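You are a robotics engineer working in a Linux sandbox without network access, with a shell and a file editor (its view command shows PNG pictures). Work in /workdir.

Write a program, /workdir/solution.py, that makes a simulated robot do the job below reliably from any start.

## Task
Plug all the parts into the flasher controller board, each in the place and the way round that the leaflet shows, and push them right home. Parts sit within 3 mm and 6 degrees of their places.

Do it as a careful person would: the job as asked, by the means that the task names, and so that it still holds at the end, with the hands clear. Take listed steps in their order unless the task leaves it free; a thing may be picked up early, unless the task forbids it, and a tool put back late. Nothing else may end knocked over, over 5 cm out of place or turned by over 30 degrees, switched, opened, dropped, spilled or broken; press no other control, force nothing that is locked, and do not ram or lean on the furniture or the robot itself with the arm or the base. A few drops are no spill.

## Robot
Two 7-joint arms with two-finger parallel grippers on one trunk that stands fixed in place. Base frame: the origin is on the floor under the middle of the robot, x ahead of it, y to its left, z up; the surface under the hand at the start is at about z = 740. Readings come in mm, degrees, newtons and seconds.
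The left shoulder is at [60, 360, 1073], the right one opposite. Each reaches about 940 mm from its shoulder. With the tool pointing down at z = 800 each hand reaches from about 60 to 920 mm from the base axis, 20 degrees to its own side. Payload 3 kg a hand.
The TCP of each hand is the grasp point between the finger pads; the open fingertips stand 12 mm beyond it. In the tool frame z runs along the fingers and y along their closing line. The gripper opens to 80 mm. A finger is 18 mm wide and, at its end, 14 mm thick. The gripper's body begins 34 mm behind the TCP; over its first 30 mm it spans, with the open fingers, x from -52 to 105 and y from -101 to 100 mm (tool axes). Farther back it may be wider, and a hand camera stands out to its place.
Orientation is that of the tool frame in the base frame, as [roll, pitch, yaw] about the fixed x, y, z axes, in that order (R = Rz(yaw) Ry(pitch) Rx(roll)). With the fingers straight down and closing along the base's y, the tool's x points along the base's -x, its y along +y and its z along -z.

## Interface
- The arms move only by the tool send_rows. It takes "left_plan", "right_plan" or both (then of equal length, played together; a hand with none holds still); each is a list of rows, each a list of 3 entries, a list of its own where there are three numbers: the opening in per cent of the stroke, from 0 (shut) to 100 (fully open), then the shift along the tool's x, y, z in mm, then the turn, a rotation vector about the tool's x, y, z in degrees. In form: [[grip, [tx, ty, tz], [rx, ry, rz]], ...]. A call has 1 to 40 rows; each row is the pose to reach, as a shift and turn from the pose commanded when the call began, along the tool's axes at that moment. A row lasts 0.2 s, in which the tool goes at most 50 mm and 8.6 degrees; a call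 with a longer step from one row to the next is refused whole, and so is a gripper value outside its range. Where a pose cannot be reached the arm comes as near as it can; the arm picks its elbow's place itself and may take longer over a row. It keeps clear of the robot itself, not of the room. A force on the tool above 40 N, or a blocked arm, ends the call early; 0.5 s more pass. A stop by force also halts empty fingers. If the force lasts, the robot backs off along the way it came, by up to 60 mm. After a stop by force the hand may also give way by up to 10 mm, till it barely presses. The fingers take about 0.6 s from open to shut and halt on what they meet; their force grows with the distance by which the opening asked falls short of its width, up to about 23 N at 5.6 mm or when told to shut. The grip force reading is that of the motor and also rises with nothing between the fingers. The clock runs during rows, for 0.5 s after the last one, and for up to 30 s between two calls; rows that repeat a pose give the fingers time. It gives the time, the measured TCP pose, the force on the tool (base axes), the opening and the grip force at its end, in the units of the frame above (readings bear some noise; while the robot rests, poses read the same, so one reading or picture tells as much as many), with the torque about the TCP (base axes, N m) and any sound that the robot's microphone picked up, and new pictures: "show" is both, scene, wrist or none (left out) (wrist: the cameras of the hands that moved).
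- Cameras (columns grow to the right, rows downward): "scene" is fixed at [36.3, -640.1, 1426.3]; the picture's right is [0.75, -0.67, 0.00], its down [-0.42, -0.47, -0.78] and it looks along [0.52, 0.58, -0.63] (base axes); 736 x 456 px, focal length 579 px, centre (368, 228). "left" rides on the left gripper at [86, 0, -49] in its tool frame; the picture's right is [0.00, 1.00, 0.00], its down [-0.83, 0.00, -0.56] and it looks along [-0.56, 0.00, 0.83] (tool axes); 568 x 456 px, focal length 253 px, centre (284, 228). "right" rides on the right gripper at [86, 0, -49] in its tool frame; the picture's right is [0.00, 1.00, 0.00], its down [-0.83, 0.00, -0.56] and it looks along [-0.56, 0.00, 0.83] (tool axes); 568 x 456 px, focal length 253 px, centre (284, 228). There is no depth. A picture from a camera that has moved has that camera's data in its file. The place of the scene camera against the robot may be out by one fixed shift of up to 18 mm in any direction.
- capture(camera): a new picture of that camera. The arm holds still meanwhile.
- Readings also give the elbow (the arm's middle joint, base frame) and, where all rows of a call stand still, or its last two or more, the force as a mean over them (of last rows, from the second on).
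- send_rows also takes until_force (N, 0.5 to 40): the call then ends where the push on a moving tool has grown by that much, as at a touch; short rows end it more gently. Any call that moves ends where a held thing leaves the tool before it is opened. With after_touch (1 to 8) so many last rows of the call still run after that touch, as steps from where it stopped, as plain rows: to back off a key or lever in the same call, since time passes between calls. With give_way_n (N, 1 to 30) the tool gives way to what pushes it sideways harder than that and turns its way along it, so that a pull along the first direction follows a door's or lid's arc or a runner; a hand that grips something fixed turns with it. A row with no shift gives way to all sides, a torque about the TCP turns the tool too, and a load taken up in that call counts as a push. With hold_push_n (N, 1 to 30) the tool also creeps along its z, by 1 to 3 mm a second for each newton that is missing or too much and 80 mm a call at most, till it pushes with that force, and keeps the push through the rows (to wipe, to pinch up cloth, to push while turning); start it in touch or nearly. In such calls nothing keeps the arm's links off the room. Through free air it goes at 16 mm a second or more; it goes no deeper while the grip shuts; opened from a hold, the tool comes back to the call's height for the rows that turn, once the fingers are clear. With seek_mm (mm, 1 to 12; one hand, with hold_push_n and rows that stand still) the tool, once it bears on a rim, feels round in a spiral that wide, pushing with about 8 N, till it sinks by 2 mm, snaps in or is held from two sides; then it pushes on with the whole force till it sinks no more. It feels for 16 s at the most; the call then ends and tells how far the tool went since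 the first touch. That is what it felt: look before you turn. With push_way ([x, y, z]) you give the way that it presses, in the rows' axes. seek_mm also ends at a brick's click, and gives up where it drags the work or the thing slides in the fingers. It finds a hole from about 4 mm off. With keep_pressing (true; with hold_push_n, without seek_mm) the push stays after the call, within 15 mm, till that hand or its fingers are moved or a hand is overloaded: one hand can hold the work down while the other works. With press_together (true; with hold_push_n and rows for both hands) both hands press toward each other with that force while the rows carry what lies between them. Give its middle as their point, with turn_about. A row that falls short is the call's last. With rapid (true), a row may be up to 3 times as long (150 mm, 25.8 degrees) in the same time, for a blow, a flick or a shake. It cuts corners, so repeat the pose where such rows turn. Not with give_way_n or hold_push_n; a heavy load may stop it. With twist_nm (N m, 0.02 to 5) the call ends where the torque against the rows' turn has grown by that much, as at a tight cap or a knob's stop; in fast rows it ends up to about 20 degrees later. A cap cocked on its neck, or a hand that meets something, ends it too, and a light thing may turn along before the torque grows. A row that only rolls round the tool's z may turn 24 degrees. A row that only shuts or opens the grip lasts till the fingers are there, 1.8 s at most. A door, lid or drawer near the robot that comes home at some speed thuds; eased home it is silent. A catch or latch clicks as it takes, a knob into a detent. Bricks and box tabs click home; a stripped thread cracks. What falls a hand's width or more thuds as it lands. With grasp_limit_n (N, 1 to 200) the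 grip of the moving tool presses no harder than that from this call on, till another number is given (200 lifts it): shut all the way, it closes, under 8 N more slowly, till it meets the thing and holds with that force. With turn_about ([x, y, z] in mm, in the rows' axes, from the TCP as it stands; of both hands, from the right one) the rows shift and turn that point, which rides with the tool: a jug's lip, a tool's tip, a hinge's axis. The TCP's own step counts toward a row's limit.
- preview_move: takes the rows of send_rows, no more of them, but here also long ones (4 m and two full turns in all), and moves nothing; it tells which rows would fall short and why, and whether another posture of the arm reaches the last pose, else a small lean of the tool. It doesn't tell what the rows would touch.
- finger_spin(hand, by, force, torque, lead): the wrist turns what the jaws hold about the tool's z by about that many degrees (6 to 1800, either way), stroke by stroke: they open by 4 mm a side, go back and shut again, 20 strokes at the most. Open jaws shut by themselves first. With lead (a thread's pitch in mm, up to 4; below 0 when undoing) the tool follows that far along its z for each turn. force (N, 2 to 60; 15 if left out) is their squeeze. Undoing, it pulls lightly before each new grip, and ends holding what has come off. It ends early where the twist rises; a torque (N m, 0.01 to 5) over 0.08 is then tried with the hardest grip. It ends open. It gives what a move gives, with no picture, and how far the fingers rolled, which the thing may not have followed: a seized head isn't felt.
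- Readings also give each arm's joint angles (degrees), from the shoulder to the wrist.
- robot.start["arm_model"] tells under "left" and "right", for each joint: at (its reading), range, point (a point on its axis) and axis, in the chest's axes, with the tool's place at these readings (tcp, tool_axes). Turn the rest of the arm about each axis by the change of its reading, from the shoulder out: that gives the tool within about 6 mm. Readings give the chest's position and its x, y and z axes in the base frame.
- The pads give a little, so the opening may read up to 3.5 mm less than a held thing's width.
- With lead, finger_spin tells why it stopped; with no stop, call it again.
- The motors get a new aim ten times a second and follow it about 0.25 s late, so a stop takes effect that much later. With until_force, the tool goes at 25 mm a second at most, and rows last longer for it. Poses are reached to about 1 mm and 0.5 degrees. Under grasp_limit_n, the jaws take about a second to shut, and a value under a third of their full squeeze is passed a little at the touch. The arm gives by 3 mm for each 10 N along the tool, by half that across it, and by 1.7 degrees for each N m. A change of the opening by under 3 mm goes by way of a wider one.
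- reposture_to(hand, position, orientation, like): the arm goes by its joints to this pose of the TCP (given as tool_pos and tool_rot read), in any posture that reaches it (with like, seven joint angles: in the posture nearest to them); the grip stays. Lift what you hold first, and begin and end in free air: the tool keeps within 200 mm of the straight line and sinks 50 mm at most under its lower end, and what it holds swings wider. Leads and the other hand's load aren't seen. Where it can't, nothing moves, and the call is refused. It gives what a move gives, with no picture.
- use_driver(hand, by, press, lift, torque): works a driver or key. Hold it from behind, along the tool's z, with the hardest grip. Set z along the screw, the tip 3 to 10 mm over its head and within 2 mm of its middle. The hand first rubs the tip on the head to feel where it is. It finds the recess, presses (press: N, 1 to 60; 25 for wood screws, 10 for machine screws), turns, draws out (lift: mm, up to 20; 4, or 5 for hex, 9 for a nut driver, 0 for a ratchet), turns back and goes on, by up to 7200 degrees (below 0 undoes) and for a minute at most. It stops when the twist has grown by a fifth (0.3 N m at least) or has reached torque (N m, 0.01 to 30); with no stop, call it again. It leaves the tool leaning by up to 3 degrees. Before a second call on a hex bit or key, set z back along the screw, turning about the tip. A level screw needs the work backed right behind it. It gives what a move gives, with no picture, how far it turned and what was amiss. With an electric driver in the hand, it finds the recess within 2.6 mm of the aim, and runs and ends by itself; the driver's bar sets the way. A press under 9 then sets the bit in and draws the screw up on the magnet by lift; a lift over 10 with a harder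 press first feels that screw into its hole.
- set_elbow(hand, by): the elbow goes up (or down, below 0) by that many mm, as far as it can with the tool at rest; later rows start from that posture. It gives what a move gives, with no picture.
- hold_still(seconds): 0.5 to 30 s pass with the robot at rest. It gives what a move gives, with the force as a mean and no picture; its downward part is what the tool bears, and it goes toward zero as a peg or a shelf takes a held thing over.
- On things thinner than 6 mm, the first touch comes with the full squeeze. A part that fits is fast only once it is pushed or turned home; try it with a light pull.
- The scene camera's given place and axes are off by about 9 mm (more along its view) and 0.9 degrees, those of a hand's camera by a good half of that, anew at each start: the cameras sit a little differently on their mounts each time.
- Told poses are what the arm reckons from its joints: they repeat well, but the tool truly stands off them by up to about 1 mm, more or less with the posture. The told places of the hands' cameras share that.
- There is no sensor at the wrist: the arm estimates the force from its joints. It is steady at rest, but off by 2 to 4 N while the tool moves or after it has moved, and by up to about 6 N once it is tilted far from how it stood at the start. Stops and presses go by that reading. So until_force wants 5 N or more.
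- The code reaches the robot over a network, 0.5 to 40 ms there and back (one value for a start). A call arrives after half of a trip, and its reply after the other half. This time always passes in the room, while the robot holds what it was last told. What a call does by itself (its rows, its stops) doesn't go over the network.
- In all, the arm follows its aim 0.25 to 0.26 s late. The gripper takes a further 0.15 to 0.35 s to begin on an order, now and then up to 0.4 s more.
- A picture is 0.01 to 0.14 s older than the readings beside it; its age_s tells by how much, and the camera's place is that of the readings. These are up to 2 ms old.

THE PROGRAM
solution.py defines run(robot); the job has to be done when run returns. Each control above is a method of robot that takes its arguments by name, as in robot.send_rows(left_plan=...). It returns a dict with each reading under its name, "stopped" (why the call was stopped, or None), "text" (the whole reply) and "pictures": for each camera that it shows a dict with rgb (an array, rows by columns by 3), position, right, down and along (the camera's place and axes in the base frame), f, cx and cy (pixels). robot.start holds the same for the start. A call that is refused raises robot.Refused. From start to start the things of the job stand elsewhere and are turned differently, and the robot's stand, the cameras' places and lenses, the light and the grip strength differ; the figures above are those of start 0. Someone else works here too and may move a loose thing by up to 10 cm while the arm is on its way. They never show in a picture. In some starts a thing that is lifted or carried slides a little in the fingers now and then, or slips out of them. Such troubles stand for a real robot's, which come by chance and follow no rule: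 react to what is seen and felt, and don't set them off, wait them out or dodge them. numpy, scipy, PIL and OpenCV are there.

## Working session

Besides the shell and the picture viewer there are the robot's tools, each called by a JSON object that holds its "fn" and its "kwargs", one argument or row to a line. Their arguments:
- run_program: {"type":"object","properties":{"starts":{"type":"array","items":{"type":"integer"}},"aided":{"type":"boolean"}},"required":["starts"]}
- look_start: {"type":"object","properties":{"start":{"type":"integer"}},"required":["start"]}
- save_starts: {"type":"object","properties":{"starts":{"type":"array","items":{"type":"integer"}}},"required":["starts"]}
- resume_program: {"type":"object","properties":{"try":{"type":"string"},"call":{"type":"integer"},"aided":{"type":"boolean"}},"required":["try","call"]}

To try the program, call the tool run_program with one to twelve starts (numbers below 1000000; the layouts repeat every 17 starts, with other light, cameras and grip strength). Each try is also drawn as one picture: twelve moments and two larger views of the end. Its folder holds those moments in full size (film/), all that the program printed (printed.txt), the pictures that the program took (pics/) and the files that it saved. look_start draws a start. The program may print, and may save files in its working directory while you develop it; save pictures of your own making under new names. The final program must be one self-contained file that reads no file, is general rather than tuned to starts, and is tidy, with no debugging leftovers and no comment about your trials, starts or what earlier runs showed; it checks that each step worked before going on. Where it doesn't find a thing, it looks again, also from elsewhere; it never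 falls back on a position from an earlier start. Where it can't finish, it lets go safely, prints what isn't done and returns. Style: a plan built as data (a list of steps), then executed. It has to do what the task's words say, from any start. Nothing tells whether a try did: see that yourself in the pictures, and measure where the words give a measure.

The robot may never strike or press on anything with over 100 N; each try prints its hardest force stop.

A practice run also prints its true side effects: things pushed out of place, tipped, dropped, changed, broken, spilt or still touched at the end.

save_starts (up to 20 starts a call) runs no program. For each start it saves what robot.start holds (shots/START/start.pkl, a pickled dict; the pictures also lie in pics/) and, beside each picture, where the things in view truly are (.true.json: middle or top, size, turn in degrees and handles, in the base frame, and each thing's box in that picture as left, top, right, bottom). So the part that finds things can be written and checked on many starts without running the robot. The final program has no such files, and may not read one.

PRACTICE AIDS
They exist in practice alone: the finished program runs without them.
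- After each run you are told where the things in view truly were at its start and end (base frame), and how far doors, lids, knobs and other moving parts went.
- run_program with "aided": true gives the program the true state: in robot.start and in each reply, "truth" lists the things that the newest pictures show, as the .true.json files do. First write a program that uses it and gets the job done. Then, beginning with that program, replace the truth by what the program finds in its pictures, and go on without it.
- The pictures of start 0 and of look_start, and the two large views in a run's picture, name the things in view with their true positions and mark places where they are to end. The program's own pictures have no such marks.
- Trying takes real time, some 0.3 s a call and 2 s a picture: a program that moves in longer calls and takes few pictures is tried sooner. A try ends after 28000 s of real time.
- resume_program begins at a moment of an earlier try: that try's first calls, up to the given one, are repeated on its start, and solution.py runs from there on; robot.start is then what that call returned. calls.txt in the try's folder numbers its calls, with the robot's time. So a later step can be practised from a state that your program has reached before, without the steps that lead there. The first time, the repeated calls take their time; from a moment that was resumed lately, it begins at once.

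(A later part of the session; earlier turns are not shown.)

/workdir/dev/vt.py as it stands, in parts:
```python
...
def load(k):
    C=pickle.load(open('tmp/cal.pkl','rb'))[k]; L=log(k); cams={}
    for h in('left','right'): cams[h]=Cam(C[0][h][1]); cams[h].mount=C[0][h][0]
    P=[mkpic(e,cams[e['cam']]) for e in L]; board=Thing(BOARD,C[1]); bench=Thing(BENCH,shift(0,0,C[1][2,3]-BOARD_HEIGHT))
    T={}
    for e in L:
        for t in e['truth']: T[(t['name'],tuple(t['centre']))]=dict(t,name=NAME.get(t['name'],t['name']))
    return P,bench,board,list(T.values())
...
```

{"fn": "run_program", "kwargs": {
  "starts": [5124,5125,5126,5127,5128,5129,5130,5131,5132,5133,5134,5135]
}}

```text
start 5124: the program ran to its end; ended at 741 s after 372 calls; force stops 0; side effects: none; picture: runs/030_start5124/film.png
truly, at the start (base frame, mm): relay middle [599.0, -86.0, 758.0], turned -101.0 degrees; red fuse middle [563.0, 77.0, 742.0], turned -90.0 degrees; green terminal plug middle [625.0, 162.0, 748.0], turned -31.0 degrees; relay middle [843.0, 149.0, 758.0], turned -32.0 degrees; yellow fuse middle [595.0, -17.0, 742.0], turned 134.0 degrees; green terminal plug middle [782.0, 60.0, 751.0], turned 144.0 degrees; relay middle [592.0, -243.0, 758.0], turned -96.0 degrees; blue fuse middle [631.0, -186.0, 742.0], turned 145.0 degrees; green terminal plug middle [873.0, -323.0, 751.0], turned -8.0 degrees; orange terminal plug middle [705.0, -404.0, 751.0], turned -117.0 degrees; timer card middle [793.0, -333.0, 769.0], turned -92.0 degrees; buzzer middle [646.0, -244.0, 752.0], turned 61.0 degrees; black knob middle [820.0, -421.0, 749.0], turned -175.0 degrees; parts holder middle [733.0, 132.0, 748.0], turned -90.0 degrees; blue lead middle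 [573.0, -562.0, 742.0]; parts holder middle [752.0, -308.0, 748.0], turned -92.0 degrees
truly, at the end (base frame, mm): relay middle [735.0, 10.0, 786.0], turned -90.0 degrees; red fuse middle [693.0, 10.0, 779.0], turned 90.0 degrees; green terminal plug middle [777.0, -74.0, 779.0], turned -90.0 degrees; relay middle [735.0, -32.0, 786.0], turned -90.0 degrees; yellow fuse middle [693.0, -32.0, 779.0], turned 90.0 degrees; green terminal plug middle [777.0, 10.0, 779.0], turned -90.0 degrees; relay middle [735.0, -74.0, 786.0], turned -90.0 degrees; blue fuse middle [693.0, -74.0, 779.0], turned 90.0 degrees; green terminal plug middle [777.0, -32.0, 779.0], turned -90.0 degrees; orange terminal plug middle [777.0, -168.0, 779.0], turned -90.0 degrees; timer card middle [735.0, -142.0, 789.0], turned -90.0 degrees; buzzer middle [695.0, -120.0, 780.0], turned 93.0 degrees; black knob middle [695.0, -172.0, 783.0], turned -87.0 degrees; parts holder middle [733.0, 132.0, 748.0], turned -90.0 degrees; blue lead middle [573.0, -562.0, 742.0]; parts holder middle [752.0, -308.0, 748.0], turned -92.0 degrees
green plug into LAMP 1: the fingers shut to 0.0 mm
green plug into LAMP 1: it isn't where it was
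All the parts are plugged in.

start 5125: the program ran to its end; ended at 645 s after 329 calls; force stops 0; side effects: none; picture: runs/030_start5125/film.png
truly, at the start (base frame, mm): relay middle [650.0, 250.0, 758.0], turned 135.0 degrees; red fuse middle [420.0, 247.0, 742.0], turned -31.0 degrees; green terminal plug middle [332.0, 335.0, 751.0], turned -109.0 degrees; relay middle [529.0, 395.0, 758.0], turned -42.0 degrees; green terminal plug middle [534.0, 259.0, 751.0], turned 179.0 degrees; relay middle [368.0, 201.0, 758.0], turned 8.0 degrees; blue fuse middle [655.0, 192.0, 742.0], turned -154.0 degrees; green terminal plug middle [674.0, -61.0, 751.0], turned -101.0 degrees; orange terminal plug middle [571.0, -160.0, 760.0], turned 98.0 degrees; timer card middle [612.0, -154.0, 769.0], turned -82.0 degrees; buzzer middle [421.0, 165.0, 752.0], turned 118.0 degrees; black knob middle [337.0, -16.0, 749.0], turned 175.0 degrees; parts holder middle [533.0, 332.0, 748.0], turned -90.0 degrees; parts holder middle [568.0, -137.0, 748.0], turned -82.0 degrees; leaflet middle [795.0, 179.0, 873.0], turned -93.0 degrees
truly, at the end (base frame, mm): relay middle [535.0, 210.0, 786.0], turned -90.0 degrees; red fuse middle [493.0, 210.0, 779.0], turned 90.0 degrees; green terminal plug middle [577.0, 126.0, 779.0], turned -90.0 degrees; relay middle [535.0, 126.0, 786.0], turned -90.0 degrees; yellow fuse middle [493.0, 168.0, 779.0], turned 90.0 degrees; green terminal plug middle [577.0, 210.0, 779.0], turned -90.0 degrees; relay middle [535.0, 168.0, 786.0], turned -90.0 degrees; blue fuse middle [493.0, 126.0, 779.0], turned 90.0 degrees; green terminal plug middle [577.0, 168.0, 780.0], turned -90.0 degrees; orange terminal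 plug middle [577.0, 32.0, 779.0], turned -90.0 degrees; timer card middle [535.0, 58.0, 789.0], turned -90.0 degrees; parts holder middle [533.0, 332.0, 748.0], turned -90.0 degrees; parts holder middle [568.0, -137.0, 748.0], turned -82.0 degrees; leaflet middle [795.0, 179.0, 873.0], turned -93.0 degrees
All the parts are plugged in.

start 5126: the program ran to its end; ended at 671 s after 338 calls; force stops 0; side effects: none; picture: runs/030_start5126/film.png
truly, at the start (base frame, mm): relay middle [485.0, 197.0, 758.0], turned -66.0 degrees; red fuse middle [439.0, 166.0, 742.0], turned 13.0 degrees; green terminal plug middle [570.0, 375.0, 751.0], turned 85.0 degrees; relay middle [524.0, 111.0, 758.0], turned 176.0 degrees; yellow fuse middle [499.0, -79.0, 742.0], turned -53.0 degrees; green terminal plug middle [717.0, 228.0, 748.0], turned -84.0 degrees; relay middle [452.0, -13.0, 758.0], turned -66.0 degrees; blue fuse middle [437.0, 226.0, 742.0], turned -36.0 degrees; green terminal plug middle [755.0, -132.0, 751.0], turned 86.0 degrees; orange terminal plug middle [709.0, -234.0, 751.0], turned -127.0 degrees; timer card middle [675.0, -165.0, 769.0], turned -90.0 degrees; buzzer middle [814.0, -19.0, 752.0], turned 104.0 degrees; black knob middle [753.0, 154.0, 749.0], turned -125.0 degrees; parts holder middle [633.0, -142.0, 748.0], turned -90.0 degrees; parts holder middle [683.0, 319.0, 748.0], turned -91.0 degrees; yellow lead middle [573.0, -413.0, 742.0]
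truly, at the end (base frame, mm): relay middle [635.0, 118.0, 786.0], turned -90.0 degrees; red fuse middle [593.0, 160.0, 779.0], turned 90.0 degrees; green terminal plug middle [677.0, 160.0, 779.0], turned -90.0 degrees; relay middle [635.0, 160.0, 786.0], turned -90.0 degrees; yellow fuse middle [593.0, 118.0, 779.0], turned 90.0 degrees; green terminal plug middle [677.0, 76.0, 779.0], turned -90.0 degrees; relay middle [635.0, 76.0, 786.0], turned -90.0 degrees; blue fuse middle [593.0, 76.0, 779.0], turned 90.0 degrees; green terminal plug middle [677.0, 118.0, 779.0], turned -90.0 degrees; orange terminal plug middle [677.0, -18.0, 780.0], turned -90.0 degrees; timer card middle [635.0, 8.0, 789.0], turned -90.0 degrees; buzzer middle [595.0, 30.0, 780.0], turned 89.0 degrees; black knob middle [595.0, -22.0, 783.0], turned -126.0 degrees; parts holder middle [633.0, -142.0, 748.0], turned -90.0 degrees; parts holder middle [683.0, 319.0, 748.0], turned -91.0 degrees; yellow lead middle [573.0, -413.0, 742.0]
green plug into LAMP 1: the left arm was held up: stopped in row 9 (left hand): the held thing left the tool; the commanded pose is now the measured one
All the parts are plugged in.

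start 5127: the program ran to its end; ended at 677 s after 348 calls; force stops 0; side effects: none; picture: runs/030_start5127/film.png
truly, at the start (base frame, mm): relay middle [520.0, -60.0, 758.0], turned 178.0 degrees; red fuse middle [773.0, -131.0, 742.0], turned 87.0 degrees; green terminal plug middle [447.0, 43.0, 751.0], turned -136.0 degrees; relay middle [545.0, 258.0, 758.0], turned 21.0 degrees; yellow fuse middle [398.0, -292.0, 742.0], turned 13.0 degrees; green terminal plug middle [679.0, 116.0, 747.0], turned -33.0 degrees; relay middle [472.0, -18.0, 758.0], turned 171.0 degrees; blue fuse middle [526.0, 121.0, 742.0], turned -67.0 degrees; green terminal plug middle [597.0, -173.0, 751.0], turned -77.0 degrees; orange terminal plug middle [674.0, -287.0, 760.0], turned 83.0 degrees; timer card middle [716.0, -293.0, 769.0], turned -97.0 degrees; buzzer middle [440.0, -203.0, 752.0], turned 22.0 degrees; black knob middle [530.0, -182.0, 749.0], turned 12.0 degrees; parts holder middle [677.0, -265.0, 748.0], turned -97.0 degrees; parts holder middle [633.0, 182.0, 748.0], turned -90.0 degrees; yellow lead middle [573.0, -513.0, 742.0]
truly, at the end (base frame, mm): relay middle [635.0, 60.0, 786.0], turned -90.0 degrees; green terminal plug middle [677.0, -24.0, 779.0], turned -90.0 degrees; relay middle [635.0, -24.0, 786.0], turned -90.0 degrees; yellow fuse middle [593.0, 18.0, 779.0], turned 90.0 degrees; green terminal plug middle [677.0, 60.0, 779.0], turned -90.0 degrees; relay middle [635.0, 18.0, 786.0], turned -90.0 degrees; blue fuse middle [593.0, -24.0, 780.0], turned -90.0 degrees; green terminal plug middle [677.0, 18.0, 779.0], turned -90.0 degrees; orange terminal plug middle [677.0, -118.0, 779.0], turned -90.0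 degrees; timer card middle [635.0, -92.0, 789.0], turned -90.0 degrees; buzzer middle [595.0, -70.0, 780.0], turned 91.0 degrees; black knob middle [595.0, -122.0, 783.0], turned 14.0 degrees; parts holder middle [677.0, -265.0, 748.0], turned -97.0 degrees; parts holder middle [633.0, 182.0, 748.0], turned -90.0 degrees; yellow lead middle [573.0, -513.0, 742.0]; blue lead middle [473.0, -512.0, 742.0]
timer card into TIMER: it isn't where it was
All the parts are plugged in.

start 5128: the program ran to its end; ended at 854 s after 427 calls; force stops 0; side effects: none; picture: runs/030_start5128/film.png
truly, at the start (base frame, mm): relay middle [521.0, 189.0, 758.0], turned 119.0 degrees; red fuse middle [839.0, 310.0, 742.0], turned 163.0 degrees; green terminal plug middle [777.0, 253.0, 747.0], turned -99.0 degrees; relay middle [540.0, 0.0, 758.0], turned 11.0 degrees; yellow fuse middle [805.0, -32.0, 742.0], turned -144.0 degrees; green terminal plug middle [832.0, 200.0, 751.0], turned -13.0 degrees; relay middle [775.0, -151.0, 758.0], turned 36.0 degrees; blue fuse middle [577.0, 167.0, 742.0], turned 79.0 degrees; green terminal plug middle [750.0, -280.0, 751.0], turned -89.0 degrees; orange terminal plug middle [705.0, -277.0, 751.0], turned 65.0 degrees; timer card middle [709.0, -204.0, 769.0], turned -95.0 degrees; buzzer middle [518.0, -126.0, 752.0], turned -86.0 degrees; black knob middle [789.0, -210.0, 749.0], turned 71.0 degrees; parts holder middle [683.0, 232.0, 748.0], turned -90.0 degrees; blue lead middle [523.0, -463.0, 742.0]; yellow lead middle [623.0, -463.0, 742.0]
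truly, at the end (base frame, mm): relay middle [685.0, 68.0, 786.0], turned -90.0 degrees; red fuse middle [643.0, 110.0, 779.0], turned 90.0 degrees; green terminal plug middle [727.0, 68.0, 779.0], turned -90.0 degrees; relay middle [685.0, 110.0, 786.0], turned -91.0 degrees; yellow fuse middle [643.0, 68.0, 779.0], turned 90.0 degrees; green terminal plug middle [727.0, 109.0, 780.0], turned -90.0 degrees; relay middle [685.0, 26.0, 786.0], turned -90.0 degrees; blue fuse middle [643.0, 26.0, 779.0], turned 90.0 degrees; green terminal plug middle [727.0, 26.0, 779.0], turned -90.0 degrees; orange terminal plug middle [727.0, -68.0, 779.0], turned -90.0 degrees; timer card middle [685.0, -42.0, 789.0], turned -90.0 degrees; buzzer middle [645.0, -20.0, 780.0], turned -91.0 degrees; black knob middle [645.0, -72.0, 783.0], turned 74.0 degrees; parts holder middle [683.0, 232.0, 748.0], turned -90.0 degrees; blue lead middle [523.0, -463.0, 742.0]; yellow lead middle [623.0, -463.0, 742.0]
green plug into LAMP 2: the left arm was held up: stopped in row 3 (left hand): the held thing left the tool; the commanded pose is now the measured one
green plug into LAMP 2: it isn't where it was
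knob into RATE: the right arm was held up: stopped in row 7 (right hand): the held thing left the tool; the commanded pose is now the measured one
All the parts are plugged in.

start 5129: the program ran to its end; ended at 585 s after 304 calls; force stops 0; side effects: none; picture: runs/030_start5129/film.png
truly, at the start (base frame, mm): relay middle [459.0, 47.0, 758.0], turned 19.0 degrees; red fuse middle [472.0, 316.0, 742.0], turned 102.0 degrees; green terminal plug middle [620.0, 360.0, 751.0], turned 2.0 degrees; relay middle [707.0, 145.0, 758.0], turned -46.0 degrees; yellow fuse middle [433.0, -117.0, 742.0], turned 144.0 degrees; green terminal plug middle [715.0, 257.0, 751.0], turned -137.0 degrees; relay middle [705.0, -204.0, 758.0], turned -180.0 degrees; blue fuse middle [719.0, 33.0, 742.0], turned -76.0 degrees; green terminal plug middle [563.0, -69.0, 751.0], turned -162.0 degrees; orange terminal plug middle [583.0, -165.0, 760.0], turned 90.0 degrees; timer card middle [625.0, -165.0, 769.0], turned -90.0 degrees; buzzer middle [692.0, -116.0, 752.0], turned -84.0 degrees; black knob middle [582.0, -236.0, 749.0], turned 128.0 degrees; parts holder middle [583.0, -142.0, 748.0], turned -90.0 degrees; yellow lead middle [523.0, -413.0, 742.0]; parts holder middle [583.0, 282.0, 748.0], turned -90.0 degrees
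truly, at the end (base frame, mm): relay middle [585.0, 118.0, 786.0], turned -90.0 degrees; red fuse middle [543.0, 160.0, 779.0], turned 90.0 degrees; green terminal plug middle [627.0, 76.0, 780.0], turned -90.0 degrees; relay middle [585.0, 160.0, 786.0], turned -91.0 degrees; yellow fuse middle [543.0, 118.0, 779.0], turned 90.0 degrees; green terminal plug middle [627.0, 160.0, 780.0], turned -89.0 degrees; relay middle [585.0, 76.0, 786.0], turned -90.0 degrees; blue fuse middle [543.0, 76.0, 779.0], turned 90.0 degrees; green terminal plug middle [627.0, 118.0, 780.0], turned -90.0 degrees; orange terminal plug middle [627.0, -18.0, 779.0], turned -90.0 degrees; timer card middle [585.0, 8.0, 789.0], turned -90.0 degrees; buzzer middle [545.0, 30.0, 780.0], turned -91.0 degrees; black knob middle [545.0, -22.0, 783.0], turned 131.0 degrees; parts holder middle [584.0, -142.0, 748.0], turned -90.0 degrees; yellow lead middle [523.0, -413.0, 742.0]; parts holder middle [583.0, 282.0, 748.0], turned -90.0 degrees
All the parts are plugged in.

start 5130: the program ran to its end; ended at 816 s after 397 calls; force stops 0; side effects: none; picture: runs/030_start5130/film.png
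truly, at the start (base frame, mm): relay middle [604.0, 126.0, 758.0], turned -126.0 degrees; red fuse middle [337.0, 47.0, 742.0], turned -65.0 degrees; green terminal plug middle [497.0, 337.0, 760.0], turned -85.0 degrees; relay middle [599.0, 186.0, 758.0], turned 161.0 degrees; yellow fuse middle [319.0, -6.0, 742.0], turned 110.0 degrees; green terminal plug middle [632.0, 239.0, 751.0], turned 137.0 degrees; relay middle [561.0, -91.0, 758.0], turned -153.0 degrees; blue fuse middle [602.0, 80.0, 742.0], turned -74.0 degrees; green terminal plug middle [608.0, -73.0, 751.0], turned 34.0 degrees; orange terminal plug middle [314.0, -277.0, 751.0], turned -73.0 degrees; timer card middle [451.0, -165.0, 769.0], turned -90.0 degrees; buzzer middle [589.0, 19.0, 752.0], turned 117.0 degrees; black knob middle [307.0, 95.0, 749.0], turned -139.0 degrees; parts holder middle [409.0, -142.0, 748.0], turned -90.0 degrees; parts holder middle [499.0, 314.0, 748.0], turned -85.0 degrees; yellow lead middle [423.0, -413.0, 742.0]
truly, at the end (base frame, mm): relay middle [485.0, 118.0, 786.0], turned -90.0 degrees; red fuse middle [443.0, 160.0, 779.0], turned 90.0 degrees; green terminal plug middle [527.0, 76.0, 780.0], turned -90.0 degrees; relay middle [485.0, 160.0, 786.0], turned -91.0 degrees; yellow fuse middle [443.0, 118.0, 779.0], turned 90.0 degrees; green terminal plug middle [527.0, 160.0, 779.0], turned -90.0 degrees; relay middle [485.0, 76.0, 786.0], turned -90.0 degrees; blue fuse middle [443.0, 76.0, 779.0], turned 90.0 degrees; green terminal plug middle [527.0, 118.0, 780.0], turned -90.0 degrees; orange terminal plug middle [527.0, -18.0, 780.0], turned -90.0 degrees; timer card middle [485.0, 8.0, 789.0], turned -90.0 degrees; buzzer middle [445.0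, 30.0, 780.0], turned 90.0 degrees; black knob middle [445.0, -22.0, 783.0], turned -142.0 degrees; parts holder middle [409.0, -142.0, 748.0], turned -90.0 degrees; parts holder middle [499.0, 314.0, 748.0], turned -85.0 degrees; yellow lead middle [423.0, -413.0, 742.0]
buzzer into BUZZER: it isn't where it was
All the parts are plugged in.

start 5131: the program ran to its end; ended at 766 s after 376 calls; force stops 0; side effects: none; picture: runs/030_start5131/film.png
truly, at the start (base frame, mm): relay middle [456.0, 5.0, 758.0], turned -104.0 degrees; red fuse middle [504.0, -84.0, 742.0], turned -94.0 degrees; green terminal plug middle [484.0, 257.0, 751.0], turned -110.0 degrees; relay middle [504.0, 55.0, 758.0], turned 78.0 degrees; yellow fuse middle [495.0, -186.0, 742.0], turned -89.0 degrees; green terminal plug middle [734.0, 197.0, 747.0], turned 84.0 degrees; relay middle [772.0, -35.0, 758.0], turned -25.0 degrees; blue fuse middle [755.0, 142.0, 742.0], turned 128.0 degrees; green terminal plug middle [726.0, -268.0, 751.0], turned 68.0 degrees; orange terminal plug middle [622.0, -271.0, 760.0], turned 83.0 degrees; timer card middle [664.0, -275.0, 769.0], turned -97.0 degrees; buzzer middle [760.0, -121.0, 752.0], turned -132.0 degrees; black knob middle [626.0, -345.0, 749.0], turned -36.0 degrees; parts holder middle [633.0, 182.0, 748.0], turned -90.0 degrees; parts holder middle [625.0, -248.0, 748.0], turned -97.0 degrees; blue lead middle [473.0, -513.0, 742.0]
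truly, at the end (base frame, mm): relay middle [635.0, 18.0, 786.0], turned -90.0 degrees; red fuse middle [593.0, 60.0, 779.0], turned 90.0 degrees; green terminal plug middle [677.0, 60.0, 779.0], turned -90.0 degrees; relay middle [635.0, 60.0, 786.0], turned -90.0 degrees; yellow fuse middle [593.0, 18.0, 779.0], turned 90.0 degrees; green terminal plug middle [677.0, -24.0, 779.0], turned -90.0 degrees; relay middle [635.0, -24.0, 786.0], turned -90.0 degrees; blue fuse middle [593.0, -24.0, 779.0], turned 90.0 degrees; green terminal plug middle [677.0, 18.0, 779.0], turned -90.0 degrees; orange terminal plug middle [677.0, -118.0, 779.0], turned -90.0 degrees; timer card middle [635.0, -92.0, 789.0], turned -90.0 degrees; buzzer middle [595.0, -70.0, 780.0], turned -90.0 degrees; black knob middle [595.0, -122.0, 783.0], turned -32.0 degrees; parts holder middle [633.0, 182.0, 748.0], turned -90.0 degrees; parts holder middle [625.0, -248.0, 748.0], turned -97.0 degrees; blue lead middle [473.0, -513.0, 742.0]
relay into RELAY 2: it slipped out of the fingers
All the parts are plugged in.

start 5132: the program ran to its end; ended at 571 s after 294 calls; force stops 0; side effects: none; picture: runs/030_start5132/film.png
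truly, at the start (base frame, mm): relay middle [481.0, 225.0, 758.0], turned 75.0 degrees; red fuse middle [421.0, 55.0, 742.0], turned 171.0 degrees; green terminal plug middle [591.0, 254.0, 760.0], turned -86.0 degrees; relay middle [729.0, 13.0, 758.0], turned -27.0 degrees; yellow fuse middle [466.0, 12.0, 742.0], turned -151.0 degrees; green terminal plug middle [697.0, 85.0, 751.0], turned -91.0 degrees; relay middle [701.0, 140.0, 758.0], turned -58.0 degrees; blue fuse middle [568.0, 334.0, 742.0], turned -36.0 degrees; green terminal plug middle [730.0, -211.0, 751.0], turned -149.0 degrees; orange terminal plug middle [699.0, -286.0, 751.0], turned 130.0 degrees; timer card middle [639.0, -216.0, 769.0], turned -91.0 degrees; buzzer middle [426.0, -36.0, 752.0], turned -52.0 degrees; black knob middle [444.0, -169.0, 749.0], turned -155.0 degrees; parts holder middle [598.0, -192.0, 748.0], turned -91.0 degrees; parts holder middle [593.0, 231.0, 748.0], turned -86.0 degrees; yellow lead middle [523.0, -463.0, 742.0]
truly, at the end (base frame, mm): relay middle [585.0, 26.0, 786.0], turned -90.0 degrees; red fuse middle [543.0, 110.0, 779.0], turned 90.0 degrees; green terminal plug middle [627.0, 68.0, 779.0], turned -90.0 degrees; relay middle [585.0, 68.0, 786.0], turned -90.0 degrees; yellow fuse middle [543.0, 68.0, 779.0], turned 90.0 degrees; green terminal plug middle [627.0, 110.0, 780.0], turned -90.0 degrees; relay middle [585.0, 110.0, 786.0], turned -90.0 degrees; blue fuse middle [543.0, 26.0, 779.0], turned 90.0 degrees; green terminal plug middle [627.0, 26.0, 780.0], turned -90.0 degrees; orange terminal plug middle [627.0, -68.0, 780.0], turned -90.0 degrees; timer card middle [585.0, -42.0, 789.0], turned -90.0 degrees; buzzer middle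 [545.0, -20.0, 780.0], turned -90.0 degrees; black knob middle [545.0, -72.0, 783.0], turned -162.0 degrees; parts holder middle [597.0, -192.0, 748.0], turned -91.0 degrees; parts holder middle [593.0, 231.0, 748.0], turned -86.0 degrees; yellow lead middle [523.0, -463.0, 742.0]
All the parts are plugged in.

start 5133: the program ran to its end; ended at 674 s after 343 calls; force stops 1, the hardest at 40 N; side effects: none; picture: runs/030_start5133/film.png
truly, at the start (base frame, mm): relay middle [677.0, 159.0, 758.0], turned 32.0 degrees; red fuse middle [449.0, 64.0, 742.0], turned 29.0 degrees; green terminal plug middle [506.0, 207.0, 751.0], turned 165.0 degrees; relay middle [514.0, 45.0, 758.0], turned -165.0 degrees; yellow fuse middle [529.0, -267.0, 742.0], turned 75.0 degrees; green terminal plug middle [772.0, 202.0, 751.0], turned 68.0 degrees; relay middle [753.0, -124.0, 758.0], turned 130.0 degrees; blue fuse middle [509.0, 137.0, 742.0], turned -25.0 degrees; green terminal plug middle [708.0, -57.0, 757.0], turned 101.0 degrees; orange terminal plug middle [750.0, -13.0, 751.0], turned 26.0 degrees; timer card middle [686.0, -223.0, 769.0], turned -84.0 degrees; buzzer middle [519.0, -175.0, 752.0], turned -29.0 degrees; black knob middle [491.0, -59.0, 749.0], turned -102.0 degrees; parts holder middle [633.0, 232.0, 748.0], turned -90.0 degrees; parts holder middle [642.0, -204.0, 748.0], turned -84.0 degrees
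truly, at the end (base frame, mm): relay middle [635.0, 110.0, 786.0], turned -90.0 degrees; red fuse middle [593.0, 110.0, 779.0], turned 90.0 degrees; green terminal plug middle [677.0, 26.0, 779.0], turned -90.0 degrees; relay middle [635.0, 68.0, 786.0], turned -90.0 degrees; yellow fuse middle [593.0, 68.0, 779.0], turned 90.0 degrees; green terminal plug middle [677.0, 110.0, 780.0], turned -91.0 degrees; relay middle [635.0, 26.0, 786.0], turned -90.0 degrees; blue fuse middle [593.0, 26.0, 780.0], turned 90.0 degrees; green terminal plug middle [677.0, 68.0, 779.0], turned -90.0 degrees; orange terminal plug middle [677.0, -68.0, 779.0], turned -90.0 degrees; timer card middle [635.0, -42.0, 789.0], turned -90.0 degrees; buzzer middle [595.0, -20.0, 780.0], turned -88.0 degrees; black knob middle [595.0, -72.0, 783.0], turned -97.0 degrees; parts holder middle [633.0, 232.0, 748.0], turned -90.0 degrees; parts holder middle [642.0, -204.0, 748.0], turned -84.0 degrees
green plug into LAMP 3: it isn't where it was
All the parts are plugged in.

start 5134: the program ran to its end; ended at 700 s after 361 calls; force stops 1, the hardest at 40 N; side effects: none; picture: runs/030_start5134/film.png
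truly, at the start (base frame, mm): relay middle [655.0, 32.0, 758.0], turned -9.0 degrees; red fuse middle [629.0, 158.0, 742.0], turned -106.0 degrees; green terminal plug middle [438.0, 79.0, 751.0], turned 8.0 degrees; relay middle [650.0, 120.0, 758.0], turned -25.0 degrees; yellow fuse middle [409.0, -195.0, 742.0], turned 132.0 degrees; green terminal plug middle [660.0, -4.0, 751.0], turned -106.0 degrees; relay middle [341.0, -45.0, 758.0], turned 172.0 degrees; blue fuse middle [410.0, -74.0, 742.0], turned -133.0 degrees; green terminal plug middle [637.0, -299.0, 751.0], turned 164.0 degrees; orange terminal plug middle [417.0, -383.0, 751.0], turned 106.0 degrees; timer card middle [573.0, -306.0, 769.0], turned -87.0 degrees; buzzer middle [415.0, -147.0, 752.0], turned -47.0 degrees; black knob middle [410.0, 40.0, 749.0], turned -94.0 degrees; parts holder middle [533.0, 132.0, 748.0], turned -90.0 degrees; parts holder middle [531.0, -285.0, 748.0], turned -87.0 degrees; leaflet middle [828.0, -45.0, 873.0], turned -91.0 degrees
truly, at the end (base frame, mm): relay middle [535.0, 10.0, 786.0], turned -90.0 degrees; red fuse middle [493.0, 9.0, 779.0], turned 90.0 degrees; green terminal plug middle [577.0, -32.0, 779.0], turned -90.0 degrees; relay middle [535.0, -32.0, 786.0], turned -90.0 degrees; yellow fuse middle [493.0, -33.0, 779.0], turned 90.0 degrees; green terminal plug middle [577.0, 10.0, 779.0], turned -90.0 degrees; relay middle [535.0, -74.0, 786.0], turned -90.0 degrees; blue fuse middle [493.0, -75.0, 779.0], turned 90.0 degrees; green terminal plug middle [577.0, -74.0, 779.0], turned -90.0 degrees; orange terminal plug middle [577.0, -168.0, 780.0], turned -90.0 degrees; timer card middle [535.0, -142.0, 789.0], turned -90.0 degrees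; buzzer middle [495.0, -120.0, 780.0], turned -90.0 degrees; black knob middle [495.0, -172.0, 783.0], turned -96.0 degrees; parts holder middle [533.0, 132.0, 748.0], turned -90.0 degrees; parts holder middle [531.0, -285.0, 748.0], turned -87.0 degrees; leaflet middle [828.0, -45.0, 873.0], turned -91.0 degrees
green plug into LAMP 1: the right arm was held up: stopped in row 2 (right hand): the held thing left the tool; the commanded pose is now the measured one
knob into RATE: the right arm was held up: stopped in row 2 (right hand): the held thing left the tool; the commanded pose is now the measured one
knob into RATE: it isn't where it was
yellow fuse into FUSE 2: it isn't where it was
All the parts are plugged in.

start 5135: the program ran to its end; ended at 749 s after 391 calls; force stops 0; side effects: none; picture: runs/030_start5135/film.png
truly, at the start (base frame, mm): relay middle [536.0, 143.0, 758.0], turned 13.0 degrees; red fuse middle [815.0, 203.0, 742.0], turned -3.0 degrees; green terminal plug middle [518.0, 274.0, 751.0], turned -13.0 degrees; relay middle [782.0, -22.0, 758.0], turned -133.0 degrees; yellow fuse middle [686.0, -141.0, 742.0], turned -167.0 degrees; green terminal plug middle [770.0, 185.0, 751.0], turned -62.0 degrees; relay middle [564.0, -295.0, 758.0], turned -110.0 degrees; blue fuse middle [838.0, 84.0, 742.0], turned -100.0 degrees; green terminal plug middle [832.0, -60.0, 751.0], turned 100.0 degrees; orange terminal plug middle [667.0, -230.0, 760.0], turned 95.0 degrees; timer card middle [709.0, -226.0, 769.0], turned -85.0 degrees; buzzer middle [489.0, 8.0, 752.0], turned 72.0 degrees; black knob middle [786.0, -193.0, 749.0], turned -72.0 degrees; parts holder middle [683.0, 232.0, 748.0], turned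 -90.0 degrees; blue lead middle [523.0, -463.0, 742.0]; parts holder middle [665.0, -207.0, 748.0], turned -85.0 degrees
truly, at the end (base frame, mm): relay middle [685.0, 110.0, 786.0], turned -90.0 degrees; red fuse middle [643.0, 110.0, 779.0], turned 90.0 degrees; green terminal plug middle [727.0, 68.0, 780.0], turned -90.0 degrees; relay middle [685.0, 68.0, 786.0], turned -90.0 degrees; yellow fuse middle [643.0, 68.0, 779.0], turned 90.0 degrees; green terminal plug middle [727.0, 110.0, 779.0], turned -90.0 degrees; relay middle [685.0, 26.0, 786.0], turned -90.0 degrees; blue fuse middle [643.0, 26.0, 779.0], turned -90.0 degrees; green terminal plug middle [727.0, 26.0, 779.0], turned -89.0 degrees; orange terminal plug middle [727.0, -68.0, 779.0], turned -90.0 degrees; timer card middle [685.0, -42.0, 789.0], turned -90.0 degrees; buzzer middle [645.0, -20.0, 780.0], turned 92.0 degrees; black knob middle [645.0, -72.0, 783.0], turned -75.0 degrees; parts holder middle [683.0, 232.0, 748.0], turned -90.0 degrees; blue lead middle [523.0, -463.0, 742.0]; parts holder middle [665.0, -207.0, 748.0], turned -85.0 degrees
green plug into LAMP 2: the right arm was held up: stopped in row 2 (right hand): the held thing left the tool; the commanded pose is now the measured one
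blue fuse into FUSE 3: the right arm was held up: stopped in row 2 (right hand): the held thing left the tool; the commanded pose is now the measured one
All the parts are plugged in.
```

View /workdir/runs/030_start5125/film.png

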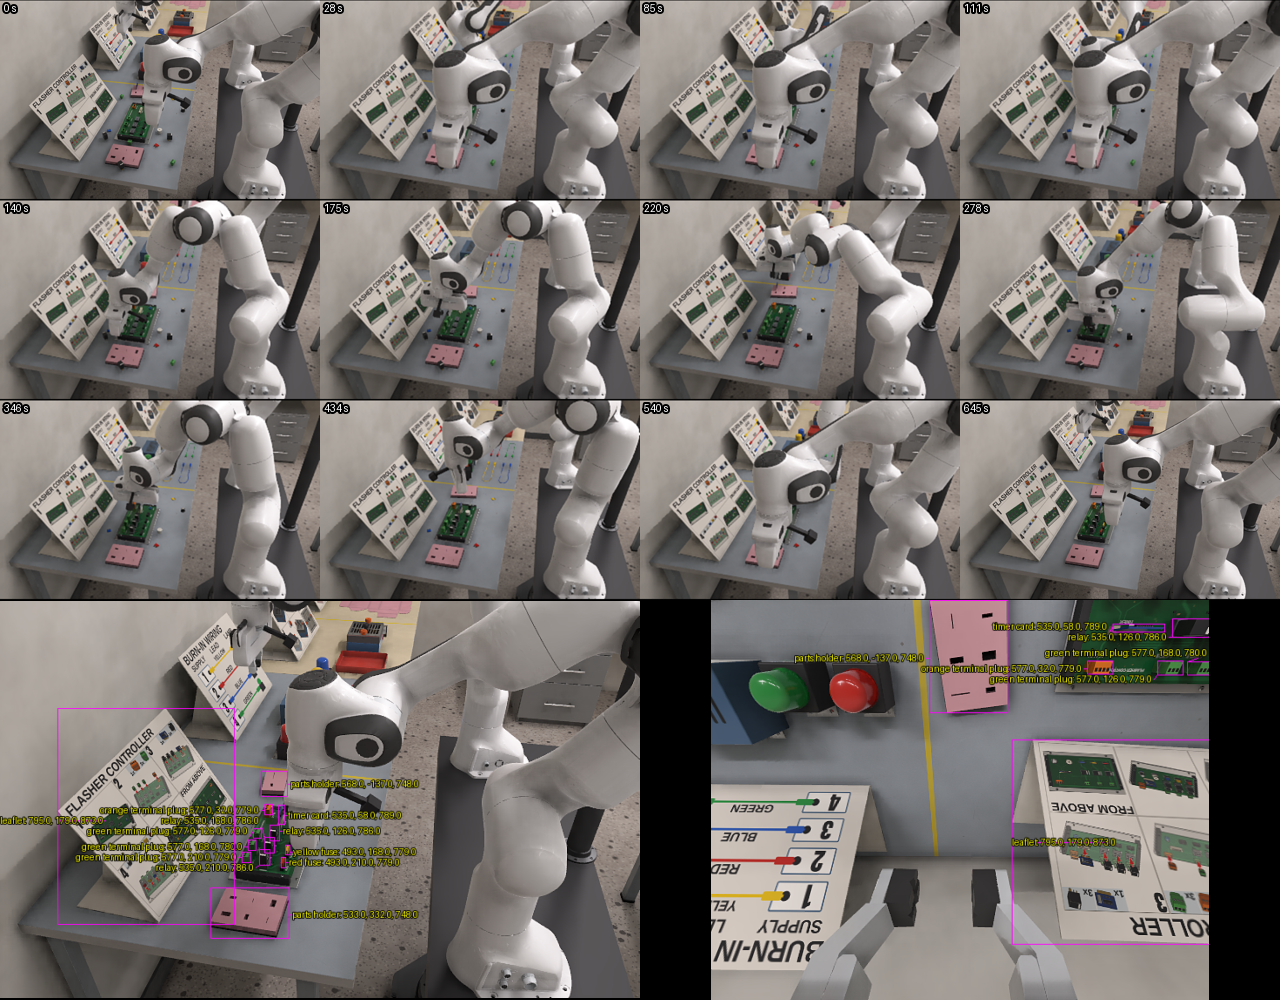

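View /workdir/runs/030_start5127/film.png

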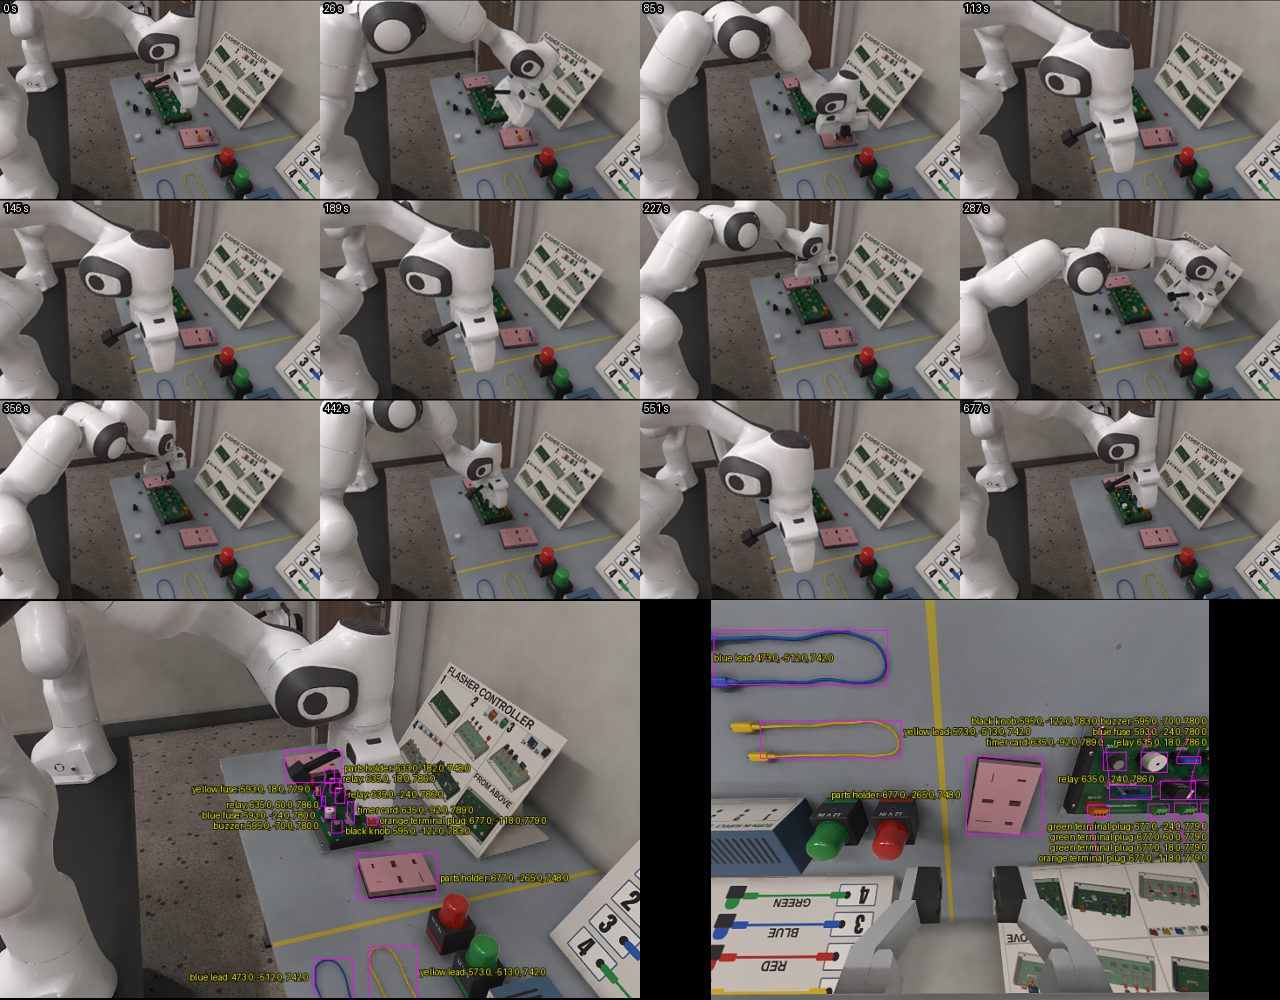

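```bash
cd /workdir; ls runs/030_start5125/pics | tail -8; ls runs/030_start5127/pics | tail -8; cat dev/pw.py; cat dev/tr.py; tail -12 runs/030_start5127/calls.txt | cut -c1-200
```

```text
346_left.json
346_left.png
352_right.json
352_right.png
360_right.json
360_right.png
368_right.json
368_right.png
368_right.json
368_right.png
372_right.json
372_right.png
380_right.json
380_right.png
386_right.json
386_right.png
# pw.py RUN scale x0,y0,x1,y1 filenumbers... : crops of saved pictures
import sys,glob,cv2,numpy as np
run=sys.argv[1]; sc=float(sys.argv[2]); x0,y0,x1,y1=map(int,sys.argv[3].split(','))
ims=[]
for n in map(int,sys.argv[4:]):
    im=cv2.resize(cv2.imread(glob.glob(f'/workdir/runs/{run}/pics/{n:03d}_*.png')[0])[y0:y1,x0:x1],None,fx=sc,fy=sc,interpolation=cv2.INTER_CUBIC); cv2.putText(im,str(n),(4,14),0,0.5,(0,255,255),1); ims.append(im)
k=max(1,min(len(ims),int(1400//ims[0].shape[1])))
while len(ims)%k: ims.append(ims[0]*0)
cv2.imwrite('/workdir/tmp/pv.png',np.vstack([np.hstack(ims[i:i+k]) for i in range(0,len(ims),k)]))
# tr.py RUN : camera places of the pictures, with call numbers
import sys,glob,json,numpy as np
run=sys.argv[1]; a,b=map(int,sys.argv[2:4])
calls=[l.split() for l in open(f'/workdir/runs/{run}/calls.txt')]
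caps=[(int(c[0]),float(c[1])) for c in calls if c[3]=='capture']
fs=sorted((f for f in glob.glob(f'/workdir/runs/{run}/pics/*.json') if '/000_' not in f and 'true' not in f),key=lambda f:int(f.split('/')[-1].split('_')[0]))
for (n,t),f in zip(caps,fs):
    if a<=n<=b:
        j=json.load(open(f)); p,al=np.array(j['position']),np.array(j['along']); print(n,t,f.split('/')[-1],p.round(),al.round(2))
337 655.7 s send_rows
338 655.7 s capture
339 657.3 s send_rows
340 661.1 s send_rows
341 664.3 s send_rows
342 665.4 s send_rows
343 666.7 s send_rows
344 666.7 s capture
345 669.2 s send_rows
346 672.4 s reposture_to
347 674.9 s reposture_to
348 677.2 s reposture_to
```

```bash
cd /workdir; python3 - <<'EOF'
import cv2,json,glob,numpy as np
def crop(run,name,p,half=45,sc=5):
    j=json.load(open(f'runs/{run}/pics/{name}.json')); im=cv2.imread(f'runs/{run}/pics/{name}.png')
    d=np.array(p)-j['position']; z=d@j['along']; u=j['cx']+j['f']*(d@j['right'])/z; v=j['cy']+j['f']*(d@j['down'])/z
    if z<20 or not (20<u<im.shape[1]-20 and 20<v<im.shape[0]-20): return None
    h=half*j['f']/z; s=200/h
    M=np.array([[s,0,200-s*u],[0,s,200-s*v]]); o=cv2.warpAffine(im,M,(400,400),flags=cv2.INTER_CUBIC)
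    cv2.putText(o,f'{run[-4:]} {name}',(4,14),0,0.5,(0,255,255),1); return o
rows=[]
for run,p,half in (('030_start5125',(495,54,778),55),('030_start5127',(593,45,778),45)):
    fs=sorted(glob.glob(f'runs/{run}/pics/*.json'),key=lambda f:int(f.split('/')[-1][:3]))
    out=[]
    for f in fs[::-1]:
        o=crop(run,f.split('/')[-1][:-5],p,half)
        if o is not None: out.append(o)
        if len(out)==3: break
    rows.append(np.hstack(out))
cv2.imwrite('tmp/pv.png',np.vstack(rows))
EOF
```

```text
(no output)
```

View /workdir/tmp/pv.png

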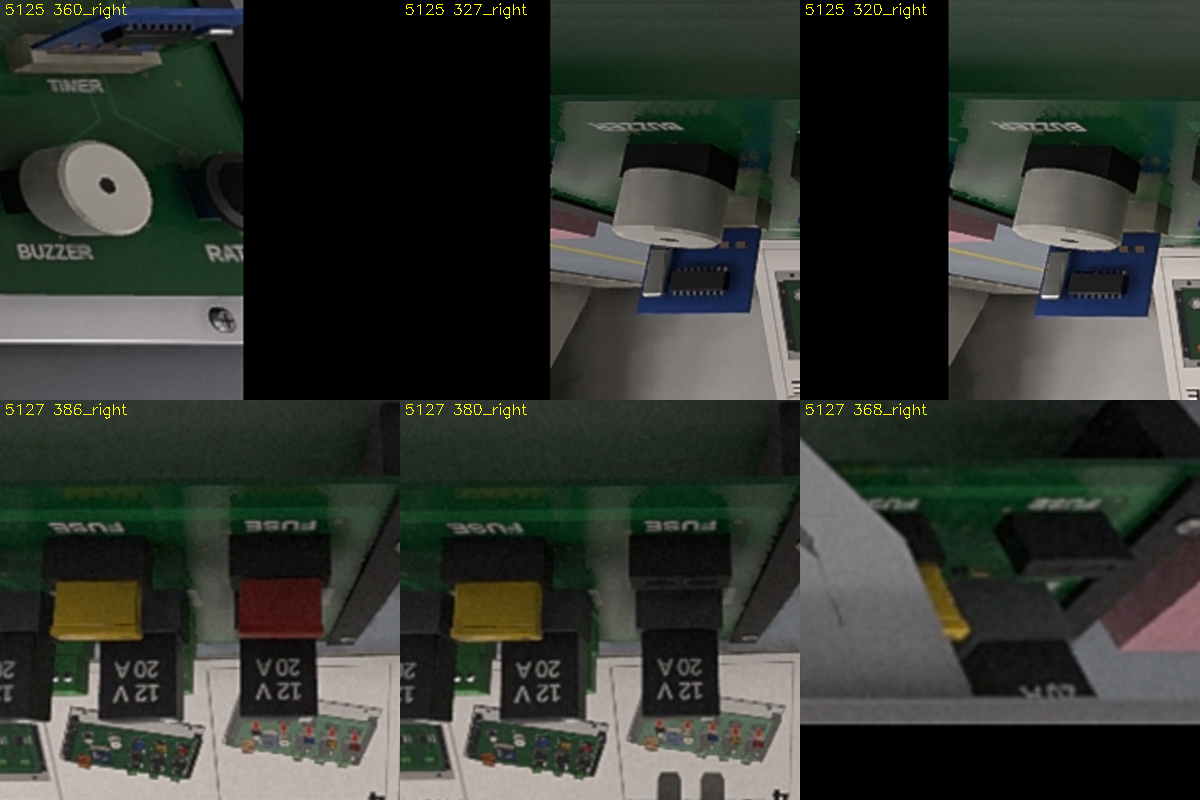

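```bash
cd /workdir; python3 - <<'EOF'
import cv2,json,glob,numpy as np
def crop(run,name,p,half,circles):
    j=json.load(open(f'runs/{run}/pics/{name}.json')); im=cv2.imread(f'runs/{run}/pics/{name}.png')
    def pr(q):
        d=np.array(q,float)-j['position']; z=d@j['along']
        return j['cx']+j['f']*(d@j['right'])/z, j['cy']+j['f']*(d@j['down'])/z, z
    u,v,z=pr(p)
    if z<20 or z>230 or not (60<u<im.shape[1]-60 and 40<v<im.shape[0]-60): return None
    h=half*j['f']/z; s=160/h
    M=np.array([[s,0,160-s*u],[0,s,160-s*v]]); o=cv2.warpAffine(im,M,(320,320),flags=cv2.INTER_CUBIC)
    o=np.clip(255*(o/255.)**0.6,0,255).astype(np.uint8)
    cv2.drawMarker(o,(160,160),(0,0,255),cv2.MARKER_CROSS,10,1)
    cv2.putText(o,f'{run[-4:]} {name}',(4,14),0,0.5,(0,255,255),1); return o
rows=[]
for run,p in (('030_start5125',(495,28,783)),('030_start5131',(595,-122,783))):
    fs=sorted(glob.glob(f'runs/{run}/pics/*.json'),key=lambda f:int(f.split('/')[-1][:3]))
    out=[]
    for f in fs[::-1]:
        o=crop(run,f.split('/')[-1][:-5],p,30,None)
        if o is not None: out.append(o)
        if len(out)==4: break
    while len(out)<4: out.append(out[0]*0)
    rows.append(np.hstack(out))
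cv2.imwrite('tmp/pv.png',np.vstack(rows))
EOF
cmp solution.py runs/030_start5135/solution.py && cmp solution.py runs/029_start5112/solution.py && echo "installed file is the one tried"
grep -c -E "left the tool|slipped out" runs/029_start*/printed.txt runs/030_start*/printed.txt | grep -v ':0'; grep -l "doesn't go in" runs/029_start*/printed.txt runs/030_start*/printed.txt
```

```text
installed file is the one tried
runs/029_start5117/printed.txt:2
runs/029_start5120/printed.txt:2
runs/030_start5126/printed.txt:1
runs/030_start5128/printed.txt:2
runs/030_start5131/printed.txt:1
runs/030_start5134/printed.txt:2
runs/030_start5135/printed.txt:2
runs/029_start5118/printed.txt
runs/029_start5119/printed.txt
```

View /workdir/tmp/pv.png

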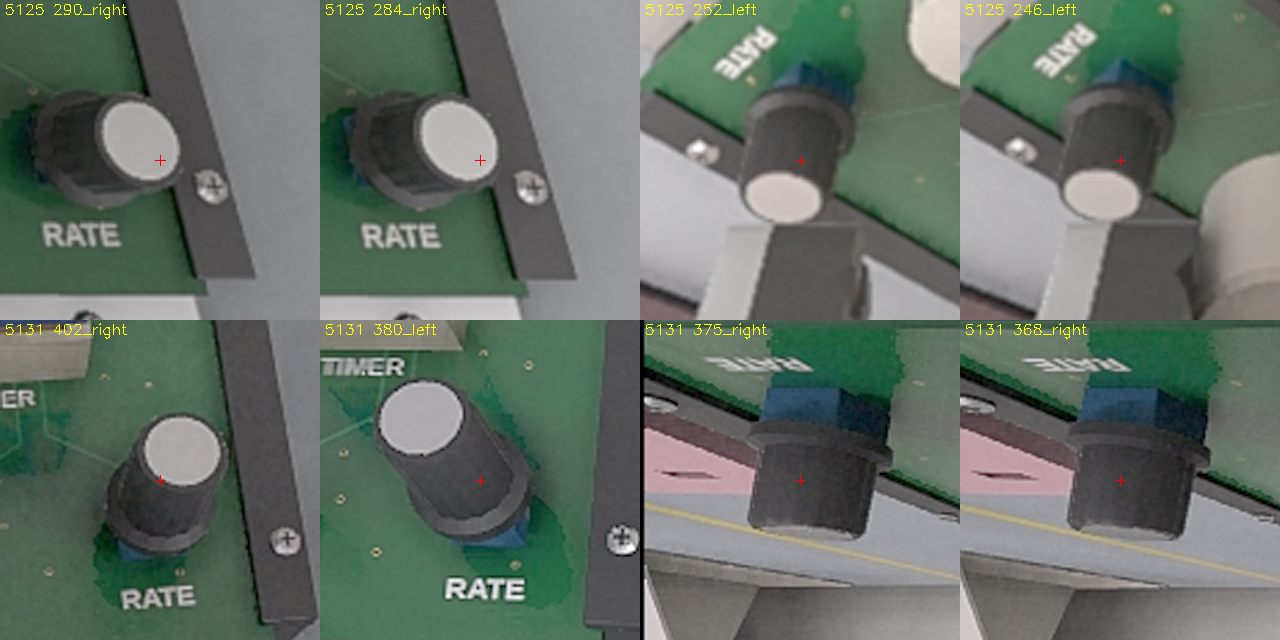

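```bash
cd /workdir; tail -6 runs/030_start5125/calls.txt; cp solution.py tmp/final_keep.py; printf 'def run(robot):\n    robot.hold_still(seconds=0.5)\n' > solution.py
```

```text
324 634.4 s send_rows
325 634.4 s capture
326 637.2 s send_rows
327 640.6 s reposture_to
328 642.3 s reposture_to
329 645.0 s reposture_to
```

{"fn": "resume_program", "kwargs": {
  "try": "030_start5125",
  "call": 327
}}

```text
start 5125: the program ran to its end; ended at 642 s after 1 calls; force stops 0; side effects: none; picture: runs/031_start5125/film.png
truly, at the start (base frame, mm): relay middle [650.0, 250.0, 758.0], turned 135.0 degrees; red fuse middle [420.0, 247.0, 742.0], turned -31.0 degrees; green terminal plug middle [332.0, 335.0, 751.0], turned -109.0 degrees; relay middle [529.0, 395.0, 758.0], turned -42.0 degrees; green terminal plug middle [534.0, 259.0, 751.0], turned 179.0 degrees; relay middle [368.0, 201.0, 758.0], turned 8.0 degrees; blue fuse middle [655.0, 192.0, 742.0], turned -154.0 degrees; green terminal plug middle [674.0, -61.0, 751.0], turned -101.0 degrees; orange terminal plug middle [571.0, -160.0, 760.0], turned 98.0 degrees; timer card middle [612.0, -154.0, 769.0], turned -82.0 degrees; buzzer middle [421.0, 165.0, 752.0], turned 118.0 degrees; black knob middle [337.0, -16.0, 749.0], turned 175.0 degrees; parts holder middle [533.0, 332.0, 748.0], turned -90.0 degrees; parts holder middle [568.0, -137.0, 748.0], turned -82.0 degrees; leaflet middle [795.0, 179.0, 873.0], turned -93.0 degrees
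truly, at the end (base frame, mm): relay middle [535.0, 210.0, 786.0], turned -90.0 degrees; red fuse middle [493.0, 210.0, 779.0], turned 90.0 degrees; green terminal plug middle [577.0, 126.0, 779.0], turned -90.0 degrees; relay middle [535.0, 126.0, 786.0], turned -90.0 degrees; green terminal plug middle [577.0, 210.0, 779.0], turned -90.0 degrees; relay middle [535.0, 168.0, 786.0], turned -90.0 degrees; blue fuse middle [493.0, 126.0, 779.0], turned 90.0 degrees; green terminal plug middle [577.0, 168.0, 780.0], turned -90.0 degrees; buzzer middle [495.0, 80.0, 780.0], turned 92.0 degrees; blue plug middle [395.0, -484.0, 746.0], turned 100.0 degrees; blue plug middle [351.0, -484.0, 746.0], turned 97.0 degrees; yellow plug middle [451.0, -484.0, 746.0], turned 103.0 degrees; yellow plug middle [495.0, -484.0, 746.0], turned 93.0 degrees; blue lead middle [373.0, -362.0, 742.0]; yellow lead middle [473.0, -363.0, 742.0]; parts holder middle [533.0, 332.0, 748.0], turned -90.0 degrees
```

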